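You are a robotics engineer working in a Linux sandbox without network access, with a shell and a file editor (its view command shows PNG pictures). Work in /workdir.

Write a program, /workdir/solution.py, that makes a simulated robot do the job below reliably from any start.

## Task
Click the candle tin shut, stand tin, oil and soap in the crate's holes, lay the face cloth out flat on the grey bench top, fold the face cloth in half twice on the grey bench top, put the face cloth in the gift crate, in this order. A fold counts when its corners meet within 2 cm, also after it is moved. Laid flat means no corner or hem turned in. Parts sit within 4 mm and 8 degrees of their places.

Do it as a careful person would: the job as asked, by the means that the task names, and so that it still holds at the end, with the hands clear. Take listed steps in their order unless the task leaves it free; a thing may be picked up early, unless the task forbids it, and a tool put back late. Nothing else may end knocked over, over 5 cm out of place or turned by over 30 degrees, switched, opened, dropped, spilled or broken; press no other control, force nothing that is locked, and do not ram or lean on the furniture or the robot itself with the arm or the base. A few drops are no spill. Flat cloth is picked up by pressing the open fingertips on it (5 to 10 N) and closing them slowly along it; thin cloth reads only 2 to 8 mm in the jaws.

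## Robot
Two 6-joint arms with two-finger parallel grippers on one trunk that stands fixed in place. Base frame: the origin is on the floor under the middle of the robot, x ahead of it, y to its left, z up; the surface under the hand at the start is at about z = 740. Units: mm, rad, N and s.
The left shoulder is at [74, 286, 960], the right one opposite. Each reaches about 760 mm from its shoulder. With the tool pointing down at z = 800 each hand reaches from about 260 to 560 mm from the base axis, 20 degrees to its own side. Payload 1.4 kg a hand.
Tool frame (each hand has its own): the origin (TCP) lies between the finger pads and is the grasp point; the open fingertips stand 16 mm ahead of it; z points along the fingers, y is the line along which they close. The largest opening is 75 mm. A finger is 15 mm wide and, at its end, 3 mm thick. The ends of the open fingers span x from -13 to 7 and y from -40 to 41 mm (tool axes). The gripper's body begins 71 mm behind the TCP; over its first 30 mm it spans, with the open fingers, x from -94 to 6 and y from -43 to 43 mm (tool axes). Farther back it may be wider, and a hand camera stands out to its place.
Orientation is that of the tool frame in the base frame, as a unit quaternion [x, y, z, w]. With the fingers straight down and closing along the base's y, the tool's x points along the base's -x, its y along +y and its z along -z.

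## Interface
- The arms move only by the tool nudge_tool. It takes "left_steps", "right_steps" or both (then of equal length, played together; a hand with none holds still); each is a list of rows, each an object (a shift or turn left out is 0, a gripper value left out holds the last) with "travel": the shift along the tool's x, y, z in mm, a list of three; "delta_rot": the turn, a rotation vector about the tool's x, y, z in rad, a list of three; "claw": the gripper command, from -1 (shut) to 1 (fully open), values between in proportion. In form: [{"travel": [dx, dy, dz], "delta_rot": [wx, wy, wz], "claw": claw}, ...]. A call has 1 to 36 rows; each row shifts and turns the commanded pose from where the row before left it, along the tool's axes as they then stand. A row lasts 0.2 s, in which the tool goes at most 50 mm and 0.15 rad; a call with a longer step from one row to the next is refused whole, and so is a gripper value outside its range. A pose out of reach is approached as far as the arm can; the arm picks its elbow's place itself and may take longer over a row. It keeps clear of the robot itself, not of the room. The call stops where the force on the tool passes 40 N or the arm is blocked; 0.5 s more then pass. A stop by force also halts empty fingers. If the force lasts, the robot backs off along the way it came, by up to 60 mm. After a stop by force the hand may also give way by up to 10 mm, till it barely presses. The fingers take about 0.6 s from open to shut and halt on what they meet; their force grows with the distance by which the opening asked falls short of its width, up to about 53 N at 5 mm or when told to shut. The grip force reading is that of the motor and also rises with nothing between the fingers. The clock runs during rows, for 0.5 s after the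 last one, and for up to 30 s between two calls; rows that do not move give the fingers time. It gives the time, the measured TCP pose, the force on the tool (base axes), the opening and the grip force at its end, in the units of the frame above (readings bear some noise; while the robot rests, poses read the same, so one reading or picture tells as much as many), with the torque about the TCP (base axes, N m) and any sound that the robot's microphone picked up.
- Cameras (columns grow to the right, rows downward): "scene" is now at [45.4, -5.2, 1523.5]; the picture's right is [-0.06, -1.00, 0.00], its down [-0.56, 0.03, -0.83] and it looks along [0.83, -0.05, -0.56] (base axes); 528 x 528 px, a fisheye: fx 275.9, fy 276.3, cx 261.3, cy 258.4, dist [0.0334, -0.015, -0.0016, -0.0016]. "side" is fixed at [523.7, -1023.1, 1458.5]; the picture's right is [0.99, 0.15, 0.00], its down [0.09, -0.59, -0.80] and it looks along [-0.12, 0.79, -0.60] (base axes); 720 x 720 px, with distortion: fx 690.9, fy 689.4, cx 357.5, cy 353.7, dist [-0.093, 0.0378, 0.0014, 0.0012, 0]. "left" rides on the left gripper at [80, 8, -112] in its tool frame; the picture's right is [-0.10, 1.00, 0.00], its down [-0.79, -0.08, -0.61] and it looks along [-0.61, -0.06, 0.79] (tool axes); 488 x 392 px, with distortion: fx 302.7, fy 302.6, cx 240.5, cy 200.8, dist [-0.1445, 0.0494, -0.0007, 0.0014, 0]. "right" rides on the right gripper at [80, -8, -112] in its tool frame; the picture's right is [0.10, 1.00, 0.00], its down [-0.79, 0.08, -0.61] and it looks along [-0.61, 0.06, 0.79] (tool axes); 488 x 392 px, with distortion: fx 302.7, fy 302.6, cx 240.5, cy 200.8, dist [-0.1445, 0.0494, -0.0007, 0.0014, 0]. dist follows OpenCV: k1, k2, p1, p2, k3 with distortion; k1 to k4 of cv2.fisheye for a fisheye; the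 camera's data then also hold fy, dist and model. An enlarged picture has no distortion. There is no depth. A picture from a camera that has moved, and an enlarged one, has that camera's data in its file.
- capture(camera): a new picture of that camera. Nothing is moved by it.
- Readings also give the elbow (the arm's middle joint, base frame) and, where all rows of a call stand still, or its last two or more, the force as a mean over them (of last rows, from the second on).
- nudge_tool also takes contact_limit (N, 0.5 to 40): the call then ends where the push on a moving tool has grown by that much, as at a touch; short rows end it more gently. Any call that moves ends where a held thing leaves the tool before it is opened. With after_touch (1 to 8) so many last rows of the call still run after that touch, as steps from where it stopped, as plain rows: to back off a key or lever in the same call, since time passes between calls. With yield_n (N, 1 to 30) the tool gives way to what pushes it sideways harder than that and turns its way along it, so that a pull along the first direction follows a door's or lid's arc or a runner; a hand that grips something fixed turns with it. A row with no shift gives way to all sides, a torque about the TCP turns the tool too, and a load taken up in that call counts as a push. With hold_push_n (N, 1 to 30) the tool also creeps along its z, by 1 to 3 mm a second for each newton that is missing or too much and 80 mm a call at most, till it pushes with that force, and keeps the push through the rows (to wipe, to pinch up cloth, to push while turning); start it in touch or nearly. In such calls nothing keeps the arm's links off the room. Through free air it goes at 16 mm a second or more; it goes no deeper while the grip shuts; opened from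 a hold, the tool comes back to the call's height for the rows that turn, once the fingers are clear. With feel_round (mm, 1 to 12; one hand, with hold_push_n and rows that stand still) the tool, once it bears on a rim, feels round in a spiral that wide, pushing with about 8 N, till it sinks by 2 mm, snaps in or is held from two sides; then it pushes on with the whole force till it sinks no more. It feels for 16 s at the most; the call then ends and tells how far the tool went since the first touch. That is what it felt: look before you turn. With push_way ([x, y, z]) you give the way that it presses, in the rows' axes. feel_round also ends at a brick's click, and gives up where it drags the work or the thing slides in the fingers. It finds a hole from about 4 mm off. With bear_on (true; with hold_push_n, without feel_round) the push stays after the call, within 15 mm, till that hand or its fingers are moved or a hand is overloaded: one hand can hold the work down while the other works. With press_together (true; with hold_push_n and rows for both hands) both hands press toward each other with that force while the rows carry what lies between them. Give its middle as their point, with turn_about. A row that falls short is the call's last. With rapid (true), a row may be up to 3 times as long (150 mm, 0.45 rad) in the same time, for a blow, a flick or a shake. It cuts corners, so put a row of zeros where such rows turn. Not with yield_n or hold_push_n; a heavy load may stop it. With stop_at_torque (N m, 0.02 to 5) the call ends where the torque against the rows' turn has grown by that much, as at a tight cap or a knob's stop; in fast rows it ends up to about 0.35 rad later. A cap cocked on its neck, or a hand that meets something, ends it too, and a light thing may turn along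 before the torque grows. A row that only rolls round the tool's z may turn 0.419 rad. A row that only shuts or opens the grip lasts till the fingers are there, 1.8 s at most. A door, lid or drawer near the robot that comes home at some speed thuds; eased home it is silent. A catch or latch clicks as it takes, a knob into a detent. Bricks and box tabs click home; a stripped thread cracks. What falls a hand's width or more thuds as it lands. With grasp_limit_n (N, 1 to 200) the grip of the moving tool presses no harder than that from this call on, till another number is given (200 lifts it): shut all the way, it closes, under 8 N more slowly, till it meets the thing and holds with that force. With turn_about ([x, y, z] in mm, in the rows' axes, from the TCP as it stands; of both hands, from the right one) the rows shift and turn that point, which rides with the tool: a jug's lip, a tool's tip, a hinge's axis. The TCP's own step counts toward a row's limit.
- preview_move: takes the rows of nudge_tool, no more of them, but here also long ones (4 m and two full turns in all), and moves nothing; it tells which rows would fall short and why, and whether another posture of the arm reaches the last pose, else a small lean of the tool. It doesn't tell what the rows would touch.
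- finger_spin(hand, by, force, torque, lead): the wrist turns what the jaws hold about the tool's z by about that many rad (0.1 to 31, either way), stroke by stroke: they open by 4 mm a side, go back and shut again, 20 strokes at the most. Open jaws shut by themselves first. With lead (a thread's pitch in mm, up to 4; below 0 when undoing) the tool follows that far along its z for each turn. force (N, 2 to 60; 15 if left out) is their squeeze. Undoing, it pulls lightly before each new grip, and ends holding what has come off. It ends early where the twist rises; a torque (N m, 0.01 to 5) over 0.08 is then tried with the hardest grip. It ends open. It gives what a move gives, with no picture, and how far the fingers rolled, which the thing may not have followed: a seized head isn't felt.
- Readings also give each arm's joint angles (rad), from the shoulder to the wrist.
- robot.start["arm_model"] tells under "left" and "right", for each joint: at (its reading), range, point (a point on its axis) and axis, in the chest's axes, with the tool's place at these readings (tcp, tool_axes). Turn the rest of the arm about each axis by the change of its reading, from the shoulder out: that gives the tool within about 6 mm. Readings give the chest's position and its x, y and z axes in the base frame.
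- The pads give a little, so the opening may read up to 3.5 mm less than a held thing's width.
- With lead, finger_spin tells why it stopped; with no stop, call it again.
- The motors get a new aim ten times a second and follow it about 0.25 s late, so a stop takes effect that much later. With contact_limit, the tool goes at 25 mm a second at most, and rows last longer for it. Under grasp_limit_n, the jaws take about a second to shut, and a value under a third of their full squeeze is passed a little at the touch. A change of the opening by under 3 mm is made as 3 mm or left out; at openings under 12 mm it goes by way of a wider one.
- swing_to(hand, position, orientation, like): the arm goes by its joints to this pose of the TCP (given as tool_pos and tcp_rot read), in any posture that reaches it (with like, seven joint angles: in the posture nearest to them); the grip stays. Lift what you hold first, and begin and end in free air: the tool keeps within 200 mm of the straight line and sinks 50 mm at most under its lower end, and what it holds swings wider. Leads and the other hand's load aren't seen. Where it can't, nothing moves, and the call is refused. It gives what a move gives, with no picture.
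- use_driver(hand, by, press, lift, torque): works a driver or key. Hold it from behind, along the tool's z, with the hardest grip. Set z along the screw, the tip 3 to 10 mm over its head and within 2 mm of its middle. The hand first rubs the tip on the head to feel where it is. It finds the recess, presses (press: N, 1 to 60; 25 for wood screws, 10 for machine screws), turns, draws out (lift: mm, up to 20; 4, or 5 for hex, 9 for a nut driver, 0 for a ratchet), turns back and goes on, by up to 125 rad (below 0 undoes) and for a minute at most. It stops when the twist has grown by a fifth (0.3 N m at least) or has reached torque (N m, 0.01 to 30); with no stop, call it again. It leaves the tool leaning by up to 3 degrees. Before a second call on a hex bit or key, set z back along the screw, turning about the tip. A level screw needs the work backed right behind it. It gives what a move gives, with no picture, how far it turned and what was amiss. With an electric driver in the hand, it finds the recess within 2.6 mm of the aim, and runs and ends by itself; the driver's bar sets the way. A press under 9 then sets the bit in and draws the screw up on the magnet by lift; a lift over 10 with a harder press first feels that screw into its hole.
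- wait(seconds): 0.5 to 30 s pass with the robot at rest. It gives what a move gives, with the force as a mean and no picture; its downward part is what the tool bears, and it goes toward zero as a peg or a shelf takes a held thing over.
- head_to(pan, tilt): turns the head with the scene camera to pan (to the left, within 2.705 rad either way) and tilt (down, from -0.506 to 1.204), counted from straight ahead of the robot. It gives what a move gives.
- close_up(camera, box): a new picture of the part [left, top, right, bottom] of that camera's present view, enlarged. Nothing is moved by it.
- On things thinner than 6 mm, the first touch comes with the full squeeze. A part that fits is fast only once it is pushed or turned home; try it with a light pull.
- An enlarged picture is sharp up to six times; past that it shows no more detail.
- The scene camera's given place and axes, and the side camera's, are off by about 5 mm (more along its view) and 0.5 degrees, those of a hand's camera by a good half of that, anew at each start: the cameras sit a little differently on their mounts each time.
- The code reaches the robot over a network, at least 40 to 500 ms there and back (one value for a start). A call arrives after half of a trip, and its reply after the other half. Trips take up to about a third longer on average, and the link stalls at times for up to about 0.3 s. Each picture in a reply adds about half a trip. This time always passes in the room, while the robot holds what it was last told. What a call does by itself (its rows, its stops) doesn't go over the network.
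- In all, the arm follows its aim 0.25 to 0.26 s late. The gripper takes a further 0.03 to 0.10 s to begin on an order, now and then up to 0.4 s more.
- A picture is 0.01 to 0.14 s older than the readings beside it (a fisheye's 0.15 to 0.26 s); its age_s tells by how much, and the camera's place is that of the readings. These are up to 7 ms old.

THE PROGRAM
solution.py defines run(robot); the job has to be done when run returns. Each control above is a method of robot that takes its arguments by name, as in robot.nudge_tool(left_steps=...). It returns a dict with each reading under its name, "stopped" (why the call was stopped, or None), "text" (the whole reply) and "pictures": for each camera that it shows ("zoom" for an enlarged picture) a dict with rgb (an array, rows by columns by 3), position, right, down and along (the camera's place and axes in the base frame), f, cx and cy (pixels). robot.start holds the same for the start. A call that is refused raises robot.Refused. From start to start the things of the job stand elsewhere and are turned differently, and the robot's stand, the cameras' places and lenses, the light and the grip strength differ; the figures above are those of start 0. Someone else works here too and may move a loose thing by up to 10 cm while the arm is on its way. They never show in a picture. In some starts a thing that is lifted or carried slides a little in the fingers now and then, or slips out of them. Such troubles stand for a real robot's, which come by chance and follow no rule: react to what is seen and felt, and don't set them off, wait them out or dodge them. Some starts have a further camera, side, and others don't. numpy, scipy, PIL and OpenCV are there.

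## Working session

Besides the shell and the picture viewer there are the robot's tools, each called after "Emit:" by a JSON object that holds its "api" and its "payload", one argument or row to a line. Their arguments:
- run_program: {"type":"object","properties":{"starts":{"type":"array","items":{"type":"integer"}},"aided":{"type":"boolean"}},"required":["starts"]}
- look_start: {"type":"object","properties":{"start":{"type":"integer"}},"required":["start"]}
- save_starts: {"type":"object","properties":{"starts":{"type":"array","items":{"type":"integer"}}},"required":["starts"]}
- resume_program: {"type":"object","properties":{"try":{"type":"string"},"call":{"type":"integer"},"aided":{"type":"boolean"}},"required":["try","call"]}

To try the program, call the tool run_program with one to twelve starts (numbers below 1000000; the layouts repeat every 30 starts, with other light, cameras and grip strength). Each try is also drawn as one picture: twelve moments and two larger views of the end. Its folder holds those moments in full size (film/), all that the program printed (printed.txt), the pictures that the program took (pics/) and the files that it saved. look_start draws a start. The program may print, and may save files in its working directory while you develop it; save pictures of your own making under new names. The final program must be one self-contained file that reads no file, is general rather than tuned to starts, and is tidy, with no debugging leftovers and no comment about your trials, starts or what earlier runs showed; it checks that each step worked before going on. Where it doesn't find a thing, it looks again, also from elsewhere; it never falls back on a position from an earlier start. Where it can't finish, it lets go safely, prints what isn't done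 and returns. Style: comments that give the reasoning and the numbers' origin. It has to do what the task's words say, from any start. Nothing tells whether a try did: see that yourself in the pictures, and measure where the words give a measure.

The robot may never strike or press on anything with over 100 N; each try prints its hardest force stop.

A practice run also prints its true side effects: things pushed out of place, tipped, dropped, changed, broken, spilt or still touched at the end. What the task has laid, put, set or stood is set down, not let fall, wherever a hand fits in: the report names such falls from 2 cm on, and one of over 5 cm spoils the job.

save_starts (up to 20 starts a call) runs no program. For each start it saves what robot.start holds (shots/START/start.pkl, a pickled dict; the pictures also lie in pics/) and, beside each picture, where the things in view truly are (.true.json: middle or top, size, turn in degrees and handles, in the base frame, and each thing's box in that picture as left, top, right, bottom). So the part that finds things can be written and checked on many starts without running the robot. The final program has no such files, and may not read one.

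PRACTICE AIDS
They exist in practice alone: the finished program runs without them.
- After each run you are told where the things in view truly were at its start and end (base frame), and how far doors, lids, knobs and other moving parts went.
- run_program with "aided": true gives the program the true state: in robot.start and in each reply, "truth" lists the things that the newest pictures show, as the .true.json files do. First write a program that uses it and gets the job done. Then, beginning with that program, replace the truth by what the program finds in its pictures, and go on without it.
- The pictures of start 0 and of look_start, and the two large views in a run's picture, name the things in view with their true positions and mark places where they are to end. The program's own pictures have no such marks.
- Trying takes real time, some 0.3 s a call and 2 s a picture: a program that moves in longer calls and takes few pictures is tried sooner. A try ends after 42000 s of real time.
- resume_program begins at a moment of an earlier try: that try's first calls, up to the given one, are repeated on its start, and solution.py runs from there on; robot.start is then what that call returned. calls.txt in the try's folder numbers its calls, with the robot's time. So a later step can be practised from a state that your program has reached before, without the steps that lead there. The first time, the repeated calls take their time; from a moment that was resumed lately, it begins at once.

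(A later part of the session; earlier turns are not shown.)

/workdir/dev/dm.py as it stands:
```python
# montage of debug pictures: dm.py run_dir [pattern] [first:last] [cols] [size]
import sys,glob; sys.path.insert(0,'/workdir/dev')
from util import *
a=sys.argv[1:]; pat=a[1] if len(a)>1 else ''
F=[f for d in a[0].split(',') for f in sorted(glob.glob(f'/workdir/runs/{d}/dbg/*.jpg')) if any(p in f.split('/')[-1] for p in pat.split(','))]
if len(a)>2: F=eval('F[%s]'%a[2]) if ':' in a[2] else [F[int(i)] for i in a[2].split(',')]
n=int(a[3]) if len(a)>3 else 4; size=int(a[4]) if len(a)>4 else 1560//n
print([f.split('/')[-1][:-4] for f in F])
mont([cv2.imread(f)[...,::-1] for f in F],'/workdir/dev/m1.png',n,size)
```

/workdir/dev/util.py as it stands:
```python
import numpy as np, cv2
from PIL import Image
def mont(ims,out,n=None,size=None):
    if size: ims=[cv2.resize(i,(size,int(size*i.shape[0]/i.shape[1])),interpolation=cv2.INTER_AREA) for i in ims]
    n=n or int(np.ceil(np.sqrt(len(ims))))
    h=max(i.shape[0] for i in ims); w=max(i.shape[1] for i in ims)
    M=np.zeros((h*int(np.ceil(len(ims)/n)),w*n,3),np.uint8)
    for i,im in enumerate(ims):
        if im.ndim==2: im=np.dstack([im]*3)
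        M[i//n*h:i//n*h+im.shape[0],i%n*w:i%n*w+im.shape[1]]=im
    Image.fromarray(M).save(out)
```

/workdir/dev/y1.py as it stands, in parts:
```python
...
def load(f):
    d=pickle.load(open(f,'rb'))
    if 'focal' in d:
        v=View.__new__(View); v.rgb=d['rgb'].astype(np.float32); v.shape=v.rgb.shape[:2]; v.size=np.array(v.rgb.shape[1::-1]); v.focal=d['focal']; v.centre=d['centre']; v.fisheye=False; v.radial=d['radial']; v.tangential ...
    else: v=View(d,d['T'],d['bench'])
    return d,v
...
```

```bash
cd /workdir; python3 - <<'E'
import pickle,sys
for s in (85,82):
    st=pickle.load(open(f'runs/037_start{s}/state_cal.pkl','rb'))
    print(s, type(st), list(st.keys()) if isinstance(st,dict) else None)
E
cat dev/a1.py; cat dev/debug.py | head -120; sed -n 1,14p runs/037_start82/log.txt | cut -c1-170
```

```text
85 <class 'dict'> ['n', 'arms', 'head_error', 'bench', 'places', 'cloth', 'head_picture', 'extra', 'time', 'more']
82 <class 'dict'> ['n', 'arms', 'head_error', 'bench', 'places', 'cloth', 'head_picture', 'extra', 'time', 'more']
def spread_of(rig):
    C=true_corners(rig)[:,:2]; return norm(C[:,None]-C).max() if len(C) else 0
def mark(rig,tag,**kw): gauge(rig); checkpoint(rig,tag,tc=DEBUG['tc'],**kw)
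def cycle(rig,n):
    DEBUG['side']=1; dry='dry' in DEBUG; log('CYCLE',n,wall())
    anew=isinstance(rig.trouble,NoWay); make_room(rig); o=lay_flat(rig,anew); mark(rig,'flat%d'%n); budget()
    try: corners=fold_once(rig,o)
    finally: trace(rig,'after')
    ia,ib,ic,id_=DEBUG['idx']; log('SEEN1',ints(corners-true_corners(rig)[[ic,ib,ia,id_],:2])); mark(rig,'half%d'%n,idx=DEBUG['idx'],corners=corners)
    stack=check_fold(rig,fold_again(rig,corners),(0,0,1,1),0); mark(rig,'quarter%d'%n,idx=DEBUG['idx'],stack=tuple(stack))
    if spread_of(rig)>36 and not dry: return
    log('VAR3',0,0)
    check_fold(rig,stow(rig,stack),(1,1,1,1),0); mark(rig,'stowed%d'%n)
def run(robot):
    DEBUG['wall']=6600
    if STATE: rig=restore(robot); rig.note(rig.robot.wait(seconds=.5))
    else:
        rig=Rig(robot); survey(rig); mark(rig,'cal')
        try:
            with rig.attempt(): fill_crate(rig)
        except Timeout: pass
        mark(rig,'filled'); log('FILLED',wall())
    try:
        for n in range(5):
            with rig.attempt(): cycle(rig,n)
            DEBUG.pop('frame',0)
            if 'dry' in DEBUG or wall()>min(5800,DEBUG['wall']): break
    except Timeout: log('TIMEOUT')
    if rig.crate_home is not None:
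        with rig.attempt(): restore_crate(rig)
    with rig.attempt(): rig.park()
    print('done',rig.time,round(wall()))
_log=log
def log(*a):
    _log(*a)
    if a[0]=='trouble' and isinstance(a[1],str):
        DEBUG['bugs']=DEBUG.get('bugs',0)+1
        if DEBUG['bugs']>=3: DEBUG['wall']=0

# ---- development only
import os, pickle, time, traceback
np.set_printoptions(precision=1, suppress=True, linewidth=190)
DEBUG = {'n': 0, 'rig': None, 'show': True, 'dir': '.', 'ims': None}
def now():
    return DEBUG['rig'].time if DEBUG['rig'] is not None else 0.0
def log(*a):
    line = '%6.1f ' % now() + ' '.join('%.2f' % x if isinstance(x, (float, np.floating)) else str(x) for x in a)
    if DEBUG['rig'] is None: print(line)
    else: open('log.txt', 'a').write(line + '\n')
def save_image(im, name):
    DEBUG['n'] += 1
    if DEBUG['ims'] is not None: DEBUG['ims'].append(im); return
    os.makedirs(DEBUG['dir'] + '/dbg', exist_ok=True)
    cv2.imwrite('%s/dbg/%03d_%s.jpg' % (DEBUG['dir'], DEBUG['n'], name.replace(' ', '_')), im[..., ::-1], [cv2.IMWRITE_JPEG_QUALITY, 90])
def show(view, points, name, note=''):
    if not DEBUG['show']: return
    im = view.rgb.astype(np.uint8).copy()
    for p in np.clip(view.pixels(points), -1e4, 1e4).reshape(-1, 2): cv2.circle(im, (int(p[0] * 8), int(p[1] * 8)), 5, (0, 255, 255), -1, cv2.LINE_AA, 3)
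    cv2.putText(im, '%s %s t=%.0f' % (name, '%.2f' % note if isinstance(note, (float, np.floating)) else note, now()), (4, 14), 0, 0.45, (255, 255, 0), 1, cv2.LINE_AA)
    save_image(im, name)
def fmt(T):
    return '%s %s' % (T[:3, 3], np.degrees(tool_angles(T[:3, :3])) if T[2, 2] < 0.2 else np.degrees([yaw_of(T), lean_of(T)]))
def true_thing(T, name):
    for t in T or []:
        if t['name'].endswith(name) and 'centre' in t: return t
STATE = None
class Counted:
    def __init__(s, r): s._r = r; s.start = r.start; s.Refused = r.Refused; s.n = STATE['n'] if STATE else 0
    def __getattr__(s, k):
        f = getattr(s._r, k)
        def g(**kw):
            s.n += 1; return f(**kw)
        return g
def all_things(): return {t.name: t for t in (CRATE, LID, OPEN_TIN, TIN, OIL, SOAP)}
def checkpoint(rig, tag, **extra):
    """Call right after a call that gives readings."""
    if not hasattr(rig.robot, 'n'): return
    hp = dict(rig.head_picture); hp['rgb'] = np.zeros((1, 1, 3), np.uint8)
    S = dict(n=rig.robot.n, arms=[dict(a.__dict__, held=a.held.name if a.held else None, lens=dict(a.lens, rgb=np.zeros((1, 1, 3), np.uint8))) for a in rig.arms], head_error=rig.head_error, bench=rig.bench,
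             places={k.name: v for k, v in rig.places.items()}, cloth=rig.cloth, head_picture=hp, extra=extra, time=rig.time,
             more={k: v for k, v in rig.__dict__.items() if k in ('crate_home','tin_shut','lid_on','heard')})
    pickle.dump(S, open('state_%s.pkl' % tag, 'wb')); log('CHECKPOINT', tag, 'call', rig.robot.n)
def restore(robot):
    rig = Rig.__new__(Rig); rig.heard=''; rig.crate_home=None; rig.trouble=None; rig.chance=np.random.default_rng(0); S = STATE; rig.robot = robot; rig.arms = []
    for d in S['arms']:
        a = Arm.__new__(Arm); a.__dict__.update(Arm(d['name'], d['side']).__dict__ if 0 else {}); a.balks = 0; a.limits = []; a.__dict__.update(d); a.lens = d.get('lens'); a.held = all_things().get(d['held']); rig.arms.append(a)
    for a in rig.arms:
        if a.lens: a.lens['rgb'] = np.zeros((392, 488, 3), np.uint8)
    rig.head_error, rig.bench, rig.cloth, rig.head_picture, rig.time = S['head_error'], S['bench'], S['cloth'], S['head_picture'], S['time']
    rig.head_picture['rgb'] = np.zeros((528, 528, 3), np.uint8); rig.__dict__.update(S.get('more', {}))
    rig.places = {all_things()[k]: v for k, v in S['places'].items()}; rig.truth = None; rig.start = robot.start; DEBUG['rig'] = rig
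    rig.__dict__.update(S['extra'].get('attrs', {}))
    return rig
SIDE_CAM = {}
def side_shot(rig, point, half, name='side'):
    if 'pic' not in SIDE_CAM: SIDE_CAM['pic'] = rig.picture('side')
    v = View(SIDE_CAM['pic'], camera_pose(SIDE_CAM['pic']))
    pic = rig.picture('side', v.box(np.asarray(point, float), half)); show(View(pic, camera_pose(pic)), np.zeros((0, 3)), 's_' + name)
def gauge(rig):
    if 'tc' not in DEBUG: DEBUG['tc'] = STATE['extra'].get('tc') if STATE else true_thing(rig.start.get('truth'), 'crate')
    tc = true_thing(rig.truth, 'crate') or DEBUG['tc']
    return rig.places[CRATE] @ inv(standing(tc['centre'], np.radians(tc['yaw']))) if tc else np.eye(4)
def true_corners(rig):
    t = true_thing(rig.truth, 'cloth')
    return apply(gauge(rig), t['own_corners']) if t else np.zeros((0, 3))
def ints(a): return np.round(a).astype(int).tolist()
def save_view(rig, v, name, **kw):
    save_image(v.rgb.astype(np.uint8), name)
    pickle.dump(dict(rgb=v.rgb.astype(np.uint8), focal=v.focal, centre=v.centre, radial=v.radial, tangential=v.tangential, T=v.T, bench=rig.bench, crate=rig.places[CRATE], C=true_corners(rig), arms=[a.T for a in rig.arms], openings=[a.opening for a in rig.arms], **kw), open('dbg/%03d_%s.pkl' % (DEBUG['n'], name), 'wb'))
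def watch(rig, carry, name, F, corners=None):
    log_carry(carry); C = true_corners(rig)
    if not len(C): return
    if corners is not None: DEBUG['idx'] = [int(np.argmin(norm(C[:, :2] - q))) for q in corners]
    ia, ib, ic, id_ = DEBUG['idx']; order = DEBUG['idx'] if name == 'f1' else [ic, ib, ia, id_] if DEBUG['side'] > 0 else [id_, ia, ib, ic]
    DEBUG['frame'] = (F, order, name, sorted(carry.holds, key=lambda a: -a.side), carry); trace(rig, 'before')
def trace(rig, tag):
    if 'frame' not in DEBUG or not len(true_corners(rig)): return
    F, order, name, arms, carry = DEBUG['frame']
    if name == 'st' and tag in ('hung', 'laid', 'after'): F = carry.site
    C = apply(inv(F), true_corners(rig)[order]); P = C[:, :2]
    log('  T', name, tag, [a.opening for a in arms], ints(C), [ints(apply(inv(F), fingertips(a.T))) for a in arms] if tag != 'after' else
        'RES L %s R %s' % (ints(C[0] - C[3]), ints(C[1] - C[2])) if name == 'f1' else 'RES %s SPREAD %.0f' % (ints(P[1:] - P[0]), norm(P[:, None] - P).max()))
    if name + ' ' + tag in DEBUG.get('hand', ()): save_view(rig, rig.hand_view(arms[0]), name + '_hand_' + tag, F=F, order=order)
    if name + ' ' + tag in DEBUG.get('head', ()): save_view(rig, rig.close_view(fingertips(arms[0].T), 150), name + '_head_' + tag, F=F, order=order)
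    if tag == 'after': del DEBUG['frame']
def draw_outline(o, size=390, C=(), note=''):
    half = max(norm(o.rim - o.centre).max() + 15, 130); cell = 2 * half / size
    im, grid = plan_view(o.view, o.view.rgb, o.centre, half, cell, TABLE + 3); im = np.ascontiguousarray(im[::-1, ::-1]).astype(np.uint8)
    P = lambda p: tuple(int(v) for v in (o.centre + half - np.asarray(p)[:2])[::-1] / cell)
    for p in o.rim[::2]: cv2.circle(im, P(p), 0, (0, 255, 255))
    for c in o.corners:
        if c.merit < -1.5: continue
        cv2.line(im, P(c.xy), P(c.xy + 20 * c.first), (0, 255, 0)); cv2.line(im, P(c.xy), P(c.xy + 20 * c.second), (0, 255, 0))
        q = np.clip(P(c.xy - 6 * (c.first + c.second)), (0, 10), size - 30); cv2.putText(im, '%.1f' % c.merit, tuple(map(int, q)), 0, .5, (255, 255, 255), 1, cv2.LINE_AA)
    for p in C: cv2.circle(im, P(p), 3, (0, 0, 255), -1)
    cv2.putText(im, note, (4, size - 6), 0, .55, (255, 255, 0), 1, cv2.LINE_AA)
    return im
def show_cloth(rig, o):
    C = true_corners(rig); t = true_thing(rig.truth, 'cloth') or {}
    log('CLOTH area %.2f' % (o.area / CLOTH ** 2), 'sides', o.sides.round(), 'true', t.get('lies_open'), norm(C - np.roll(C, -1, 0))[:4].round(), t.get('top_z'))
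    save_image(draw_outline(o, 390, C, 't=%.0f a=%.2f' % (now(), o.area / CLOTH ** 2)), 'cloth')
    v = o.view; pickle.dump(dict(rgb=v.rgb.astype(np.uint8), f=v.focal[0], cx=v.centre[0] + .5, cy=v.centre[1] + .5, T=v.T, bench=rig.bench, crate=rig.places[CRATE], C=C, truth=t), open('dbg/%03d_cloth.pkl' % DEBUG['n'], 'wb'))
def variant(tag):
    """A number of its own for each of several tries that run at once."""
    os.makedirs('/workdir/dev/locks', exist_ok=True)
    for k in range(1000):
        try: os.mkdir('/workdir/dev/locks/%s_%d' % (tag, k)); return k
        except FileExistsError: pass
WALL0 = time.time()
def wall(): return time.time() - WALL0
class Timeout(BaseException): pass
def budget():
    if wall() > DEBUG.get('wall', 1e9): raise Timeout()
def log_carry(c):
    log('carry', [(a.name, np.degrees(tool_angles(h.R))[:2].round().tolist()) for a, h in c.holds.items()], fmt(c.start), '->', fmt(c.site), c.cost, 'rows', len(c.frames))
   6.9 adjust: cost 0.23 of 42
  14.7 sight left [ 347.2   89.4 1068.2] [-104.    35.4   19.4] crate [ 531.1 -517.3  746.4] [39.3  1.7] 0.88 [1. 1.]
  14.7 adjust: cost 29.40 of 54
  18.3 sight left [ 315.4 -106.8 1118.6] [-72.9  41.   10.1] crate [ 546.9 -510.6  751.3] [40.7  0.5] 0.92 [1. 1.]
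  18.3 adjust: cost 52.30 of 66
  21.1 sight left [ 185.6  -14.5 1065.5] [-66.7  44.1 -13.3] crate [ 529.8 -520.8  743.4] [40.2  0.4] 0.91 [0. 1.]
  21.1 adjust: cost 56.31 of 75
  24.7 sight left [ 143.2   59.2 1090.4] [-25.9  35.5  -9.5] crate [ 534.  -509.7  735.8] [40.6  0.4] 0.87 [1. 1.]
  24.7 adjust: cost 59.13 of 87
  28.0 sight left [ 202.2 -111.2 1054. ] [-22.4  36.3   0.9] crate [ 535.  -510.7  740.4] [40.8  0.1] 0.88 [0. 1.]
  28.0 adjust: cost 59.90 of 96
  37.9 sight right [ 184.  -629.6 1064.3] [ 12.6  35.2 -18. ] crate [ 548.5 -503.1  745.2] [37.   3.8] 0.91 [1. 0.]
  37.9 adjust: cost 63.24 of 105
  41.3 sight right [ 290.4 -508.4  982.5] [-4.5 32.  -2.5] crate [ 534.1 -507.2  737. ] [40.7  0.7] 0.91 [1. 1.]
```

```bash
cd /workdir; python3 dev/dm.py runs/037_start85 crate 0:13 5 380 && echo ok
```

```text
[]Traceback (most recent call last):
  File "/workdir/dev/dm.py", line 9, in <module>
    mont([cv2.imread(f)[...,::-1] for f in F],'/workdir/dev/m1.png',n,size)
    ~~~~^^^^^^^^^^^^^^^^^^^^^^^^^^^^^^^^^^^^^^^^^^^^^^^^^^^^^^^^^^^^^^^^^^^
  File "/workdir/dev/util.py", line 6, in mont
    h=max(i.shape[0] for i in ims); w=max(i.shape[1] for i in ims)
ValueError: max() iterable argument is empty
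```

```bash
cd /workdir; cat dev/dm.py; python3 dev/dm.py 037_start85 crate 0:13 5 380 && echo ok; cat runs/037_start85/printed.txt | head; python3 - <<'E'
import pickle,sys
import numpy as np
np.set_printoptions(precision=1,suppress=True,linewidth=200)
for s in (85,82,62,66,95,80):
    st=pickle.load(open(f'runs/037_start{s}/state_cal.pkl','rb'))
    print(s, st['extra']['tc']['centre'], st['extra']['tc']['yaw'], st['places']['crate'][:3,3])
    for a in st['arms']: print('  ',np.degrees(a['errors'][:6]), a['errors'][6:12], np.degrees(a['errors'][12:]))
    print('  ',st['head_error'][:3],np.degrees(st['head_error'][3:]))
E
```

```text
# montage of debug pictures: dm.py run_dir [pattern] [first:last] [cols] [size]
import sys,glob; sys.path.insert(0,'/workdir/dev')
from util import *
a=sys.argv[1:]; pat=a[1] if len(a)>1 else ''
F=[f for d in a[0].split(',') for f in sorted(glob.glob(f'/workdir/runs/{d}/dbg/*.jpg')) if any(p in f.split('/')[-1] for p in pat.split(','))]
if len(a)>2: F=eval('F[%s]'%a[2]) if ':' in a[2] else [F[int(i)] for i in a[2].split(',')]
n=int(a[3]) if len(a)>3 else 4; size=int(a[4]) if len(a)>4 else 1560//n
print([f.split('/')[-1][:-4] for f in F])
mont([cv2.imread(f)[...,::-1] for f in F],'/workdir/dev/m1.png',n,size)
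['002_crate', '003_crate', '004_crate', '005_crate', '006_crate', '007_crate', '008_crate', '009_crate', '010_crate', '011_crate', '012_crate', '013_crate', '014_crate']
ok
done 1290.4 6696
85 [601.0, -374.0, 760.0] -6.0 [ 609.6 -377.   740. ]
   [-0.9  1.1  0.2  1.1 -2.3  0.6] [ 5.   0.8  2.9  2.4 -1.5 -0.9] [0.3 0.4 0.1]
   [-1.2 -1.4 -0.5 -4.9 -0.2  0.9] [-14.7   1.8  -2.4   1.4   1.9   2.7] [ 0.3 -0.1  0.2]
   [  1.1 -10.7   3.6] [ 1.  -0.3 -0.8]
82 [535.0, -506.0, 760.0] 41.0 [ 540.1 -510.3  740. ]
   [ 0.1  1.2 -0.3 -0.1 -0.3  1.8] [ 1.8  4.1  1.6 -1.5  0.2  2. ] [ 0.3  0.4 -0. ]
   [ 0.4  0.6 -0.6 -1.7  0.3 -4.4] [-6.7 -1.4  3.   0.9  1.5  5.4] [-0.6  0.4  0.2]
   [ 2.  -4.9  4. ] [ 0.3  0.2 -0.3]
62 [543.0, -141.0, 760.0] -102.0 [ 531.3 -144.5  740. ]
   [0.3 0.3 0.3 2.7 0.4 0.8] [-0.1 -0.4  0.8  0.1 -2.8  6.6] [ 0.2  0.1 -0. ]
   [-0.5  0.3  0.5  5.4  0.5  2.7] [ 8.3 -0.1 -1.   0.6 -3.6  2.2] [-0.5  0.1 -0. ]
   [ 0.7  7.4 -7.7] [-0.1  0.2 -0.1]
66 [502.0, -373.0, 760.0] -63.0 [ 503.6 -376.9  740. ]
   [-0.7  0.6 -0.3  0.3 -2.8  0.2] [-0.   3.   1.5 -0.5  4.1  2.8] [ 0.2 -0.1 -0.1]
   [-0.1  0.3  0.1 -0.1  0.2 -0.7] [-1.  -1.6  2.9 -0.7 -0.  -9.4] [ 0.1 -0.1  0.1]
   [ 1.2 -0.6  2.6] [-0.4 -0.4  0.5]
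95 [512.0, -390.0, 760.0] 166.0 [ 514.9 -393.6  740. ]
   [ 0.4  0.9 -0.6 -2.9 -0.5  0. ] [-7.   6.   2.7  1.6  2.8  4.3] [ 0.1  0.3 -0. ]
   [-0.1  0.3 -0.4  0.9  0.2  0.8] [ 2.8 -1.7  0.1  1.1  2.9 10.5] [0.  0.3 0. ]
   [ 3.6 -4.7  3.2] [0.1 0.  0.2]
80 [568.0, -362.0, 760.0] 131.0 [ 563.3 -360.8  740. ]
   [-0.1  0.7  0.2  2.7  1.5 -1.7] [ 0.  -0.7  0.8 -1.4  2.1  5.5] [-0.1  0.2  0.1]
   [-0.1  0.1  0.1  1.9 -1.  -4.1] [ 0.6 -0.9  0.2  4.2  2.9 -4.2] [-0.3  0.1 -0.1]
   [-1.6  1.5  1.7] [ 0.2 -0.1  0.1]
```

View /workdir/dev/m1.png

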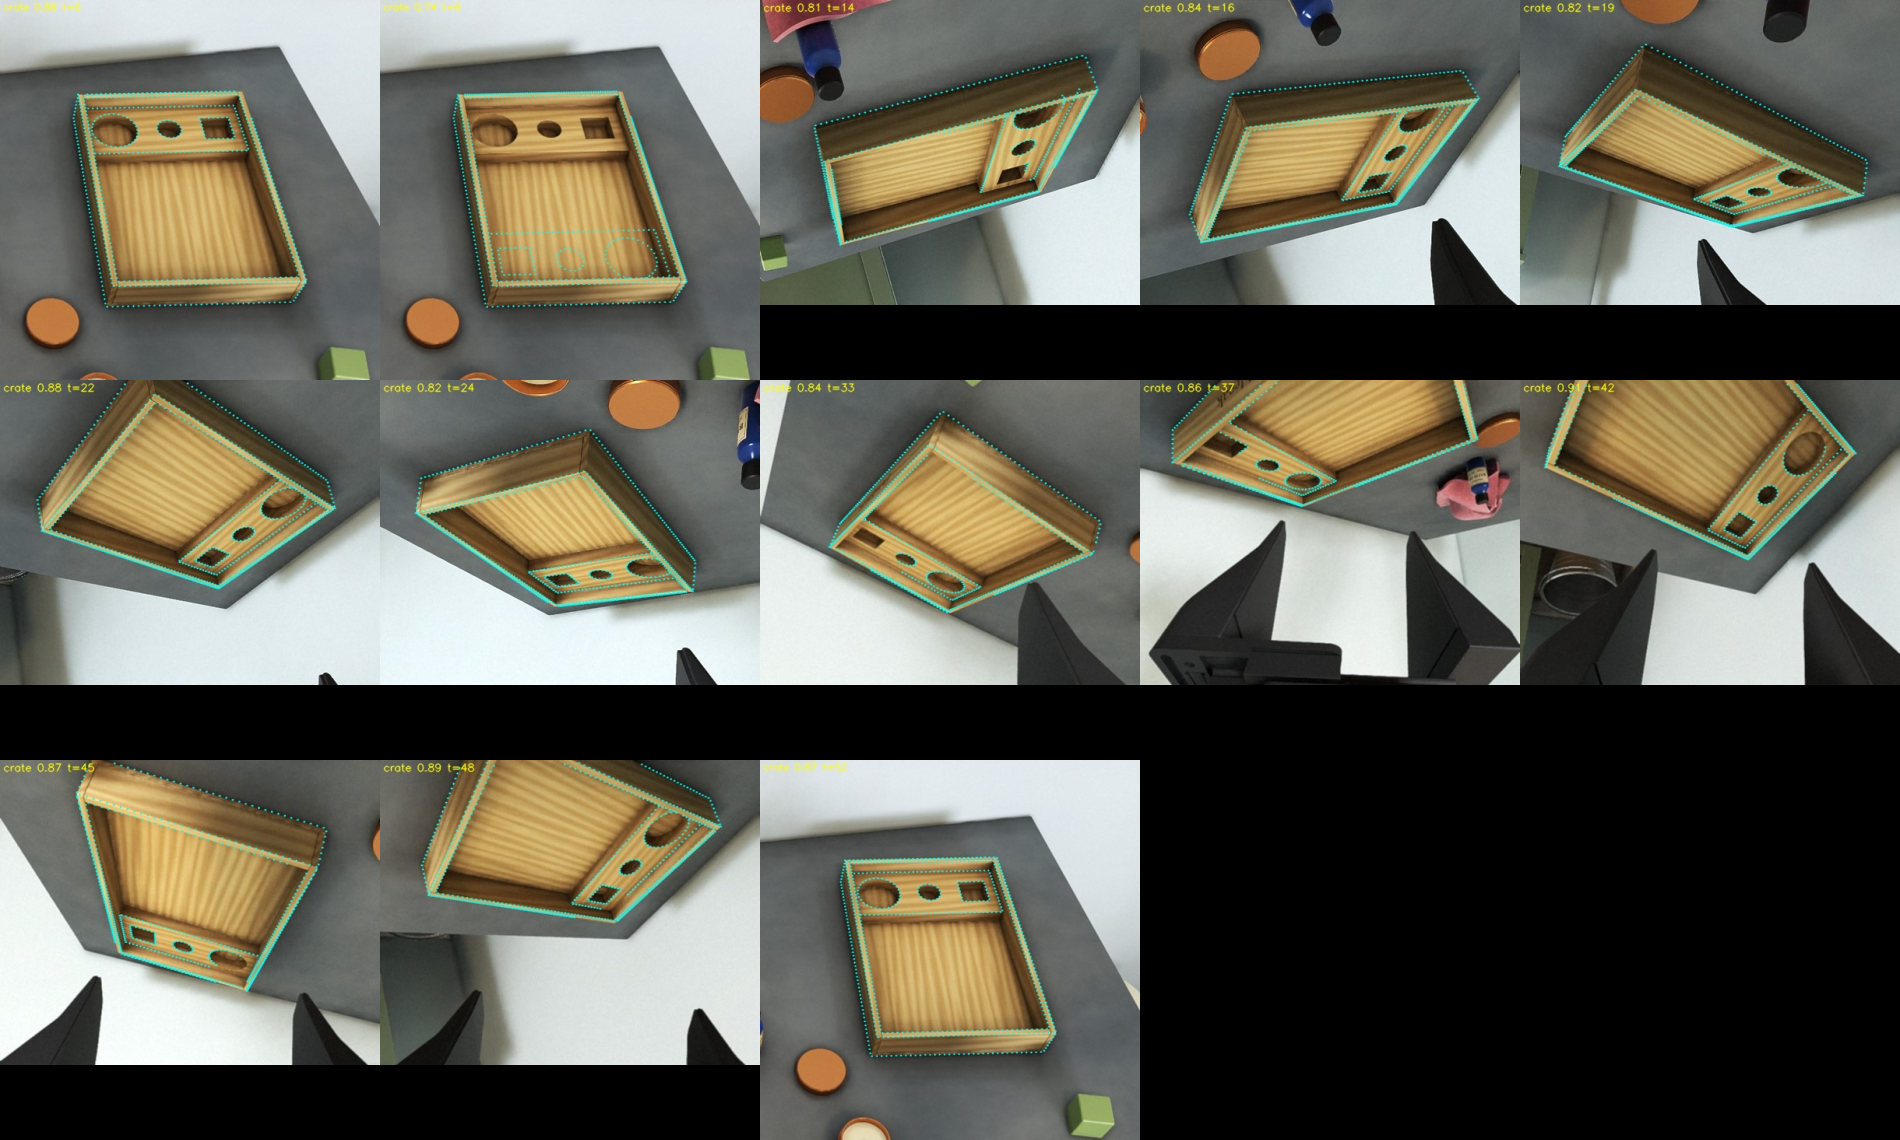

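```bash
cd /workdir; ls runs/037_start62/dbg | sed -n 48,80p | tr '\n' ' '; python3 dev/dm.py 037_start62 oil,crate 28:43 5 380; grep -h "seat crate" runs/03[0-7]*/log.txt | awk '{print $4}' | sort -n | awk '{a[int($1*20)]++} END {for(k in a) print k/20, a[k]}' | sort -n | tr '\n' ';'
```

```text
048_oil.jpg 049_oil.jpg 050_oil.jpg 051_oil.jpg 052_crate.jpg 053_oil.jpg 054_oil.jpg 055_oil.jpg 056_oil.jpg 057_oil.jpg 058_oil.jpg 059_oil.jpg 060_oil.jpg 061_crate.jpg 062_crate.jpg 063_oil.jpg 064_oil.jpg 065_crate.jpg 066_oil.jpg 067_oil.jpg 068_oil.jpg 069_oil.jpg 070_oil.jpg 071_cloth.jpg 071_cloth.pkl 072_crate.jpg 073_oil.jpg 074_oil.jpg 075_oil.jpg 076_oil.jpg 077_oil.jpg 078_oil.jpg 079_oil.jpg ['052_crate', '053_oil', '054_oil', '055_oil', '056_oil', '057_oil', '058_oil', '059_oil', '060_oil', '061_crate', '062_crate', '063_oil', '064_oil', '065_crate', '066_oil']
0.45 20;0.5 25;0.55 6;0.65 4;0.7 6;0.75 24;0.8 42;0.85 93;0.9 142;0.95 21;
```

View /workdir/dev/m1.png

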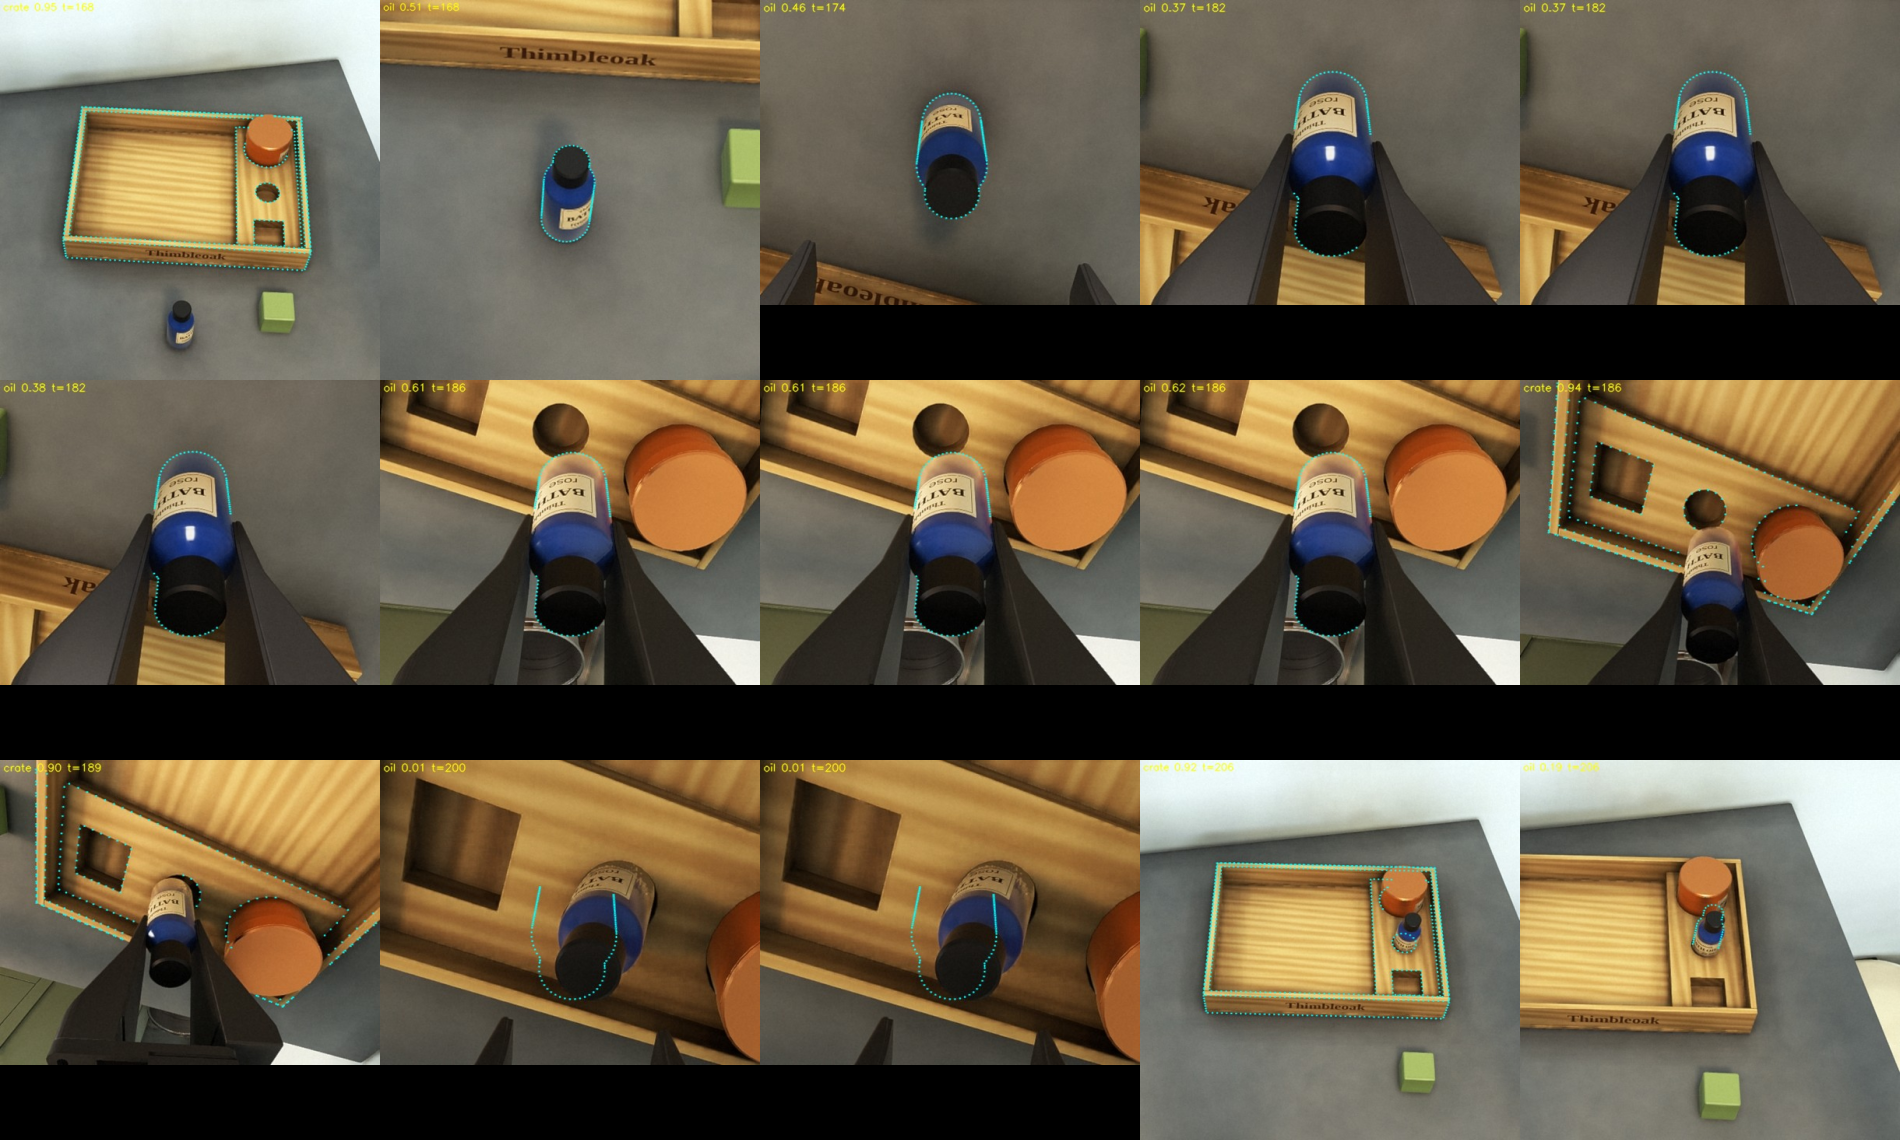

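```bash
cd /workdir; grep -H "entered" runs/03[57]_*/log.txt | sed 's/runs.//; s/.log.txt://' | cut -c1-140 | awk '{print}' | grep -v "entered lid" | head -90; sed -n '/^ *1[89][0-9]\./p' runs/037_start62/calls.txt | head; grep -n "" runs/037_start62/calls.txt | sed -n 128,140p | cut -c1-250
```

```text
035_start31 144.7 entered tin 4 [-3.3  6.7  6.8] [ 1.5  1.1 -1. ] 1.00 [-4.7  1.4  0.5]
035_start31 178.9 entered oil 4 [ 0.1 -2.1 11.5] [0.6 2.3 1. ] 0.55 [ 2.1 -2.3  4.1]
035_start31 212.2 entered soap 4 [-0.4 -6.3 -6.3] [ 0.9  2.2 15.7] 0.59 [-2.6  0.2  4.6]
035_start31 222.9 entered soap 4 [ 0.4  6.3 -6.3] [0.6 1.7 0.3] 1.21 [-2.7  1.1  3.4]
035_start38 142.7 entered tin 4 [-2.1  8.2  4.4] [-0.2 -0.4  1.2] 0.49 [2.8 1.1 3.3]
035_start38 183.8 entered oil 4 [-2.1 11.6  3.5] [-1.  -0.8 -0.5] 0.75 [-3.   3.3  2.5]
035_start38 287.0 entered soap 2 [ 3.3  6.2 -7.3] [-0.6 -0.2  0.6] 0.79 [-0.4 -0.9  1.9]
035_start39 200.3 entered tin 4 [ 3.3  6.4 -7.1] [-0.3 -0.3  0.7] 0.23 [ 2.5 -1.2  4.3]
035_start39 233.5 entered oil 4 [ 0.5 11.7 -1.3] [1.1 0.1 0.2] 0.24 [ 4.6 -1.6  3.5]
035_start39 267.0 entered soap 2 [ 2.3  6.3 -6.8] [-0.   0.2  1.1] 0.49 [ 2.5 -2.3  3.4]
035_start41 206.4 entered tin 4 [-1.8  8.4  3.8] [1.1 0.1 0.3] 0.24 [2.9 0.3 2.8]
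035_start41 246.6 entered oil 4 [-2.5 11.5  4.1] [ 0.4 -0.1  0.1] 0.31 [ 1.5 -0.5  4.3]
035_start41 311.4 entered soap 3 [ 3.1  6.2 -7.2] [ 2.2 -4.8 18.1] 1.07 [ 2.3 -1.1  2.8]
035_start41 324.3 entered soap 3 [ 2.1 -6.5 -6.5] [-0.5 -0.4 -0.5] 0.26 [-0.1  0.2  4.5]
035_start42 147.1 entered tin 4 [ 1.4  4.7 -7.7] [ 0.  -1.6  3.6] 0.75 [3.2 0.9 3.5]
035_start45 107.7 entered tin 4 [-1.8  8.8  3. ] [ 2.2 -1.8  0.9] 0.57 [ 3.1 -1.   2.5]
035_start45 140.2 entered oil 4 [-3.1  8.4  8.8] [0.2 1.1 0.4] 0.12 [-4.7  2.5 -0.3]
035_start45 172.4 entered soap 3 [ 0.4  6.2 -6.4] [ 1.3  1.  -0.4] 0.49 [-3.9  1.4  2.9]
035_start46 123.1 entered tin 4 [-2.8  7.5  5.8] [0.7 1.1 0.4] 0.67 [2.9 0.7 3. ]
035_start46 156.7 entered oil 4 [ 0.4 11.8 -0.9] [0.5 1.3 0.1] 0.62 [-0.4 -0.2  2. ]
035_start46 189.6 entered soap 3 [ 4.6  6.1 -8.1] [ 4.7 -0.4 16.5] 1.16 [ 2.7 -0.5  3.7]
035_start46 203.5 entered soap 2 [-4.6  6.2  7.9] [ 0.1 -2.2 -0.5] 0.93 [2. 0. 4.]
035_start48 126.3 entered tin 4 [ 0.1  9.1 -0.1] [2.2 0.6 2.3] 0.19 [-1.3 -0.2  1.1]
035_start48 163.9 entered oil 4 [-0.8 11.9  1.4] [ 1.1 -1.8  0.2] 0.25 [2.2 2.2 4.4]
035_start48 236.4 entered soap 3 [-4.3  6.2  7.8] [ 4.1 -0.9 17.4] 0.61 [ 3.4 -0.4  3. ]
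035_start48 249.7 entered soap 3 [-3.  -6.6  6.8] [-0.7  0.8  0.4] 0.39 [-3.9  1.8  2.7]
035_start49 120.1 entered tin 4 [-0.9  9.   1.6] [ 1.  -0.   0.6] 0.70 [1.8 0.4 2.6]
035_start49 184.1 entered oil 4 [-3.9  9.6  7.9] [ 0.2  0.9 -0.2] 1.42 [2.6 0.1 4.4]
035_start49 250.1 entered soap 3 [ 1.3  6.2 -6.5] [-0.   1.9 -0. ] 1.17 [ 2.7 -0.7  5.5]
035_start53 147.0 entered tin 4 [ 0.4 -2.9  8.4] [ 1.6 -0.4  0.7] 0.64 [-2.7 -0.8  2. ]
035_start53 191.7 entered oil 4 [-1.2 10.8  4.8] [-0.2  0.7  0.7] 0.51 [3.2 0.6 4.4]
035_start53 234.1 entered soap 3 [ 3.3  6.2 -7.3] [-0.8 -0.6 -0.1] 0.11 [ 2.8 -0.4  4.3]
035_start57 259.6 entered tin 4 [ 0.2  9.  -0.3] [1.2 1.  0.1] 0.80 [2.2 0.4 2. ]
035_start57 297.3 entered oil 4 [-2.8  9.7  7.2] [-0.2  0.6 -0.6] 0.50 [-2.9 -1.1  0. ]
035_start57 334.4 entered soap 3 [-1.4  6.3  6.5] [-1.4  0.8 -0.1] 0.20 [-0.4 -0.1  2.8]
037_start62 126.1 entered tin 4 [-2.8  4.1  8.4] [2.1 1.9 0.3] 0.14 [ 1.6 -0.4  2.4]
037_start62 196.9 entered oil 4 [  0.1   1.  -11.7] [13.9  2.  -1.3] 1.10 [-1.6 -0.1  3. ]
037_start66 112.6 entered tin 4 [-0.3  9.   0.7] [ 0.5  0.1 -0.5] 0.44 [-3.1  1.3  0.9]
037_start68 127.8 entered tin 4 [-2.2  8.2  4.4] [-1.1 -0.   1. ] 0.13 [1.2 1.4 3.6]
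037_start68 166.8 entered oil 4 [-2.2 11.6  3.5] [-0.8 -0.  -1.3] 0.90 [ 2.4 -0.4  3.4]
037_start68 358.2 entered soap 1 [0. 0. 0.] [-6.2  1.9 16. ] 0.40 [-0.1  0.5  3.4]
037_start68 371.5 entered soap 1 [0. 0. 0.] [-1.2  0.  17. ] 0.44 [-0.8 -0.1  3.1]
037_start68 386.8 entered soap 1 [0. 0. 0.] [-0.8  1.5 15.2] 0.76 [-0.4 -0.4  4.6]
037_start68 398.8 entered soap 1 [0. 0. 0.] [ 0.6 -0.9 19.3] 0.48 [-3.9  0.7  1.5]
037_start68 443.6 entered soap 1 [0. 0. 0.] [-1.2  1.8 14.7] 1.04 [-2.2  0.4  5.2]
037_start68 456.7 entered soap 1 [ 4.7  6.2 -8. ] [ 0.9  1.1 -1.4] 0.94 [-3.6  0.2  1.7]
037_start72 160.1 entered tin 4 [ 1.4  4.7 -7.7] [1.3 0.2 1.4] 0.75 [3.7 0.3 4.2]
037_start72 193.7 entered oil 4 [ 0.2 -1.8 11.6] [0.4 2.2 1.4] 1.18 [2.5 1.3 3.4]
037_start72 227.2 entered soap 1 [-0.4  6.3  6.3] [0.1 1.7 0.4] 1.02 [2.2 0.1 4.4]
037_start73 154.8 entered tin 4 [ 1.3  8.7 -2.7] [0.7 0.  0.9] 0.25 [ 2.7 -1.   4.5]
037_start73 187.4 entered oil 4 [ -0.6  -5.  -10.6] [ 0.3 -3.6  1.7] 0.85 [2.8 0.8 3.9]
037_start73 218.2 entered soap 4 [-1.4  6.3  6.5] [-2.1  1.2  2. ] 0.19 [1.5 0.  4.2]
037_start79 107.0 entered tin 4 [-0.9  9.   1.6] [1.2 0.4 0.2] 0.89 [2.2 0.  3. ]
037_start79 166.3 entered oil 4 [-3.9  9.6  7.9] [-0.6 -0.3 -0.5] 1.30 [ 1.7 -0.6  3.8]
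037_start79 225.0 entered soap 3 [-1.4  6.3  6.5] [-2.3  1.2  1.3] 0.44 [ 3.5 -1.   3.9]
037_start80 113.1 entered tin 4 [0.  0.1 8.9] [ 1.2 -2.2  0.5] 0.68 [-1.7  0.1  4.6]
037_start80 148.0 entered oil 4 [-0.2  2.  11.5] [-0.2  3.2  2.3] 0.62 [ 2.1 -0.4  3.7]
037_start80 179.1 entered soap 3 [ 1.4  6.2 -6.6] [-0.3  1.9  0.5] 0.46 [-1.4 -1.1  4.6]
037_start82 128.2 entered tin 4 [ 0.4  8.9 -1.2] [-0.7 -0.8  0.4] 0.36 [ 2.9 -0.1  3.1]
037_start82 164.6 entered oil 4 [-5.1  9.7  8.6] [-0.8 -0.2 -0.4] 0.48 [1.1 0.2 4.7]
037_start82 229.3 entered soap 3 [-3.5  6.2  7.4] [ 2.3  2.4 16.1] 0.90 [ 2.8 -0.9  3.4]
037_start82 241.8 entered soap 3 [-2.5 -6.5  6.6] [-1.4 -0.4 -0.8] 0.16 [ 1.4 -1.   4.5]
037_start84 256.7 entered tin 4 [ 0.5  9.1 -0.5] [ 7.9  0.8 15.7] 2.59 [-0.5  0.1  2. ]
037_start84 268.6 entered tin 4 [ 5.5  5.9 -8.8] [ 1.7 -0.3 -0.2] 1.44 [ 1.9 -0.8  2.2]
037_start84 303.5 entered oil 4 [-4.8  7.6 10.2] [ 0.9  1.2 -0.5] 0.60 [-2.1 -0.8  0.9]
037_start84 340.1 entered soap 3 [-2.5  6.2  6.8] [-1.5  0.4  0. ] 0.25 [2.9 0.5 4.2]
037_start85 171.9 entered tin 4 [ 3.8  7.2 -6.8] [ 5.6  0.6 26.8] 1.98 [-1.3 -1.8  1.7]
037_start85 187.1 entered tin 4 [  6.4   1.  -10.9] [ 4.7  0.1 26.2] 1.68 [ 2.8 -2.2  2.2]
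037_start85 231.7 entered tin 4 [ 4.3  7.  -7.1] [-1.   2.4 29.9] 0.88 [-0.8 -1.2 -0.8]
037_start85 319.1 entered tin 4 [ 4.4  7.  -7.2] [-0.6  3.3 27.9] 1.17 [ 1.2 -2.5  3.6]
037_start85 334.1 entered tin 4 [  7.1   0.7 -11.3] [ 4.4  1.7 26.7] 1.83 [ 2.2 -1.3  3.1]
037_start85 555.8 entered tin 4 [ 4.5  6.8 -7.4] [ 1.   2.9 27.4] 0.78 [-2.3 -2.4  1.9]
037_start85 674.0 entered tin 4 [ 3.9  6.9 -7.1] [ 1.4 -1.  28.4] 0.75 [-1.4 -1.3  1.5]
037_start85 685.2 entered tin 4 [  6.2   0.5 -10.9] [ 3.9 -2.4 26.3] 1.09 [ 3.  -1.6  3.1]
037_start85 731.1 entered tin 4 [ 4.   6.8 -7.2] [ 7.3  1.  26.7] 2.01 [ 1.3 -2.2  0.7]
037_start85 742.8 entered tin 4 [  5.5   0.3 -10.5] [ 8.3 -2.1 25.2] 2.13 [ 0.  -0.3  1.7]
037_start88 173.1 entered tin 4 [ 0.4 -3.1  8.4] [1.4 1.1 1.3] 0.54 [ 1.  -0.8  2.7]
037_start88 206.6 entered oil 4 [-0.2  5.5 10.3] [-0.7  1.7  3.1] 0.39 [ 1.9 -0.8  3.6]
037_start88 239.3 entered soap 4 [-0.4 -6.3 -6.3] [2.6 0.4 0.3] 0.66 [-1.2  1.   4.5]
128:128 204.4 s nudge_tool
129:129 205.7 s wait
130:130 205.9 s close_up
131:131 206.7 s capture
132:132 207.1 s close_up
133:133 207.8 s close_up
134:134 212.3 s nudge_tool
135:135 212.5 s capture
136:136 212.9 s close_up
137:137 216.2 s nudge_tool
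138:138 216.4 s capture
139:139 216.8 s close_up
140:140 221.8 s nudge_tool
```

```bash
cd /workdir; grep -h "in hole" runs/03*/log.txt | awk '{print $4,$5,$6}' | sort | uniq -c | awk '{printf "%s %s %s(%s); ", $2,$3,$4,$1}'; echo; ls runs/037_start85/pics | head -60 | tr '\n' ' '; cat runs/037_start85/pics/*_zoom.json | head -c 700; cat dev/mock.py; cat dev/util.py
```

```text
oil 0.19 0.38(1); oil 0.19 0.39(1); oil 0.23 0.38(1); oil 0.23 0.39(7); oil 0.23 0.40(1); tin 0.23 0.03(1); 
000_left.json 000_left.png 000_right.json 000_right.png 000_scene.json 000_scene.png 000_side.json 000_side.png 006_scene.json 006_scene.png 007_scene.json 007_scene.png 008_zoom.json 008_zoom.png 011_left.json 011_left.png 012_zoom.json 012_zoom.png 014_left.json 014_left.png 015_zoom.json 015_zoom.png 018_left.json 018_left.png 019_zoom.json 019_zoom.png 021_left.json 021_left.png 022_zoom.json 022_zoom.png 024_left.json 024_left.png 025_zoom.json 025_zoom.png 030_right.json 030_right.png 031_zoom.json 031_zoom.png 033_right.json 033_right.png 034_zoom.json 034_zoom.png 037_right.json 037_right.png 038_zoom.json 038_zoom.png 040_right.json 040_right.png 041_zoom.json 041_zoom.png 044_right.json 044_right.png 045_zoom.json 045_zoom.png 047_zoom.json 047_zoom.png 048_scene.json 048_scene.png 050_zoom.json 050_zoom.png {"position": [24.8, -10.6, 1489.7], "right": [-0.1493, -0.9888, 0.0], "down": [-0.8322, 0.1256, -0.5401], "along": [0.5341, -0.0806, -0.8416], "f": 1141.3, "cx": -87.8, "cy": 396.2, "age_s": 0.24}{"position": [503.7, 240.2, 1097.5], "right": [0.9381, -0.1472, 0.3135], "down": [-0.3337, -0.1423, 0.9319], "along": [-0.0925, -0.9789, -0.1826], "f": 709.4, "cx": 145.8, "cy": 495.8, "age_s": 0.051}{"position": [236.0, 246.6, 1152.6], "right": [0.8884, 0.1891, 0.4184], "down": [-0.3142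, -0.4139, 0.8543], "along": [0.3347, -0.8905, -0.3083], "f": 900.5, "cx": 166.0, "cy": 400.1, "age_s": 0.05}{"position": [385.6, 27.3, 983.9], "right": [0.9435, 0.3055, -0.1285], "down": [0.1448, -0.0306, 0.989], "a__name__='x'
exec(open('/workdir/dev/layouts.py').read())
def mock_rig(s,items=False):
    S=pickle.load(open(f'/workdir/shots/{s}/start.pkl','rb'))
    class R: start=S
    rig=Rig(R); DEBUG['rig']=None; l=layout(s); rig.bench=l['bench']
    rig.places={k:v for k,v in l.items() if isinstance(k,Thing) and (items or k is CRATE)}
    if not items:
        for th in (TIN,OIL,SOAP): rig.places[th]=l[CRATE]@pose([*HOLES[th.name],5])
    for a in rig.arms: a.read=a.rest
    return rig,l
import numpy as np, cv2
from PIL import Image
def mont(ims,out,n=None,size=None):
    if size: ims=[cv2.resize(i,(size,int(size*i.shape[0]/i.shape[1])),interpolation=cv2.INTER_AREA) for i in ims]
    n=n or int(np.ceil(np.sqrt(len(ims))))
    h=max(i.shape[0] for i in ims); w=max(i.shape[1] for i in ims)
    M=np.zeros((h*int(np.ceil(len(ims)/n)),w*n,3),np.uint8)
    for i,im in enumerate(ims):
        if im.ndim==2: im=np.dstack([im]*3)
        M[i//n*h:i//n*h+im.shape[0],i%n*w:i%n*w+im.shape[1]]=im
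    Image.fromarray(M).save(out)
```

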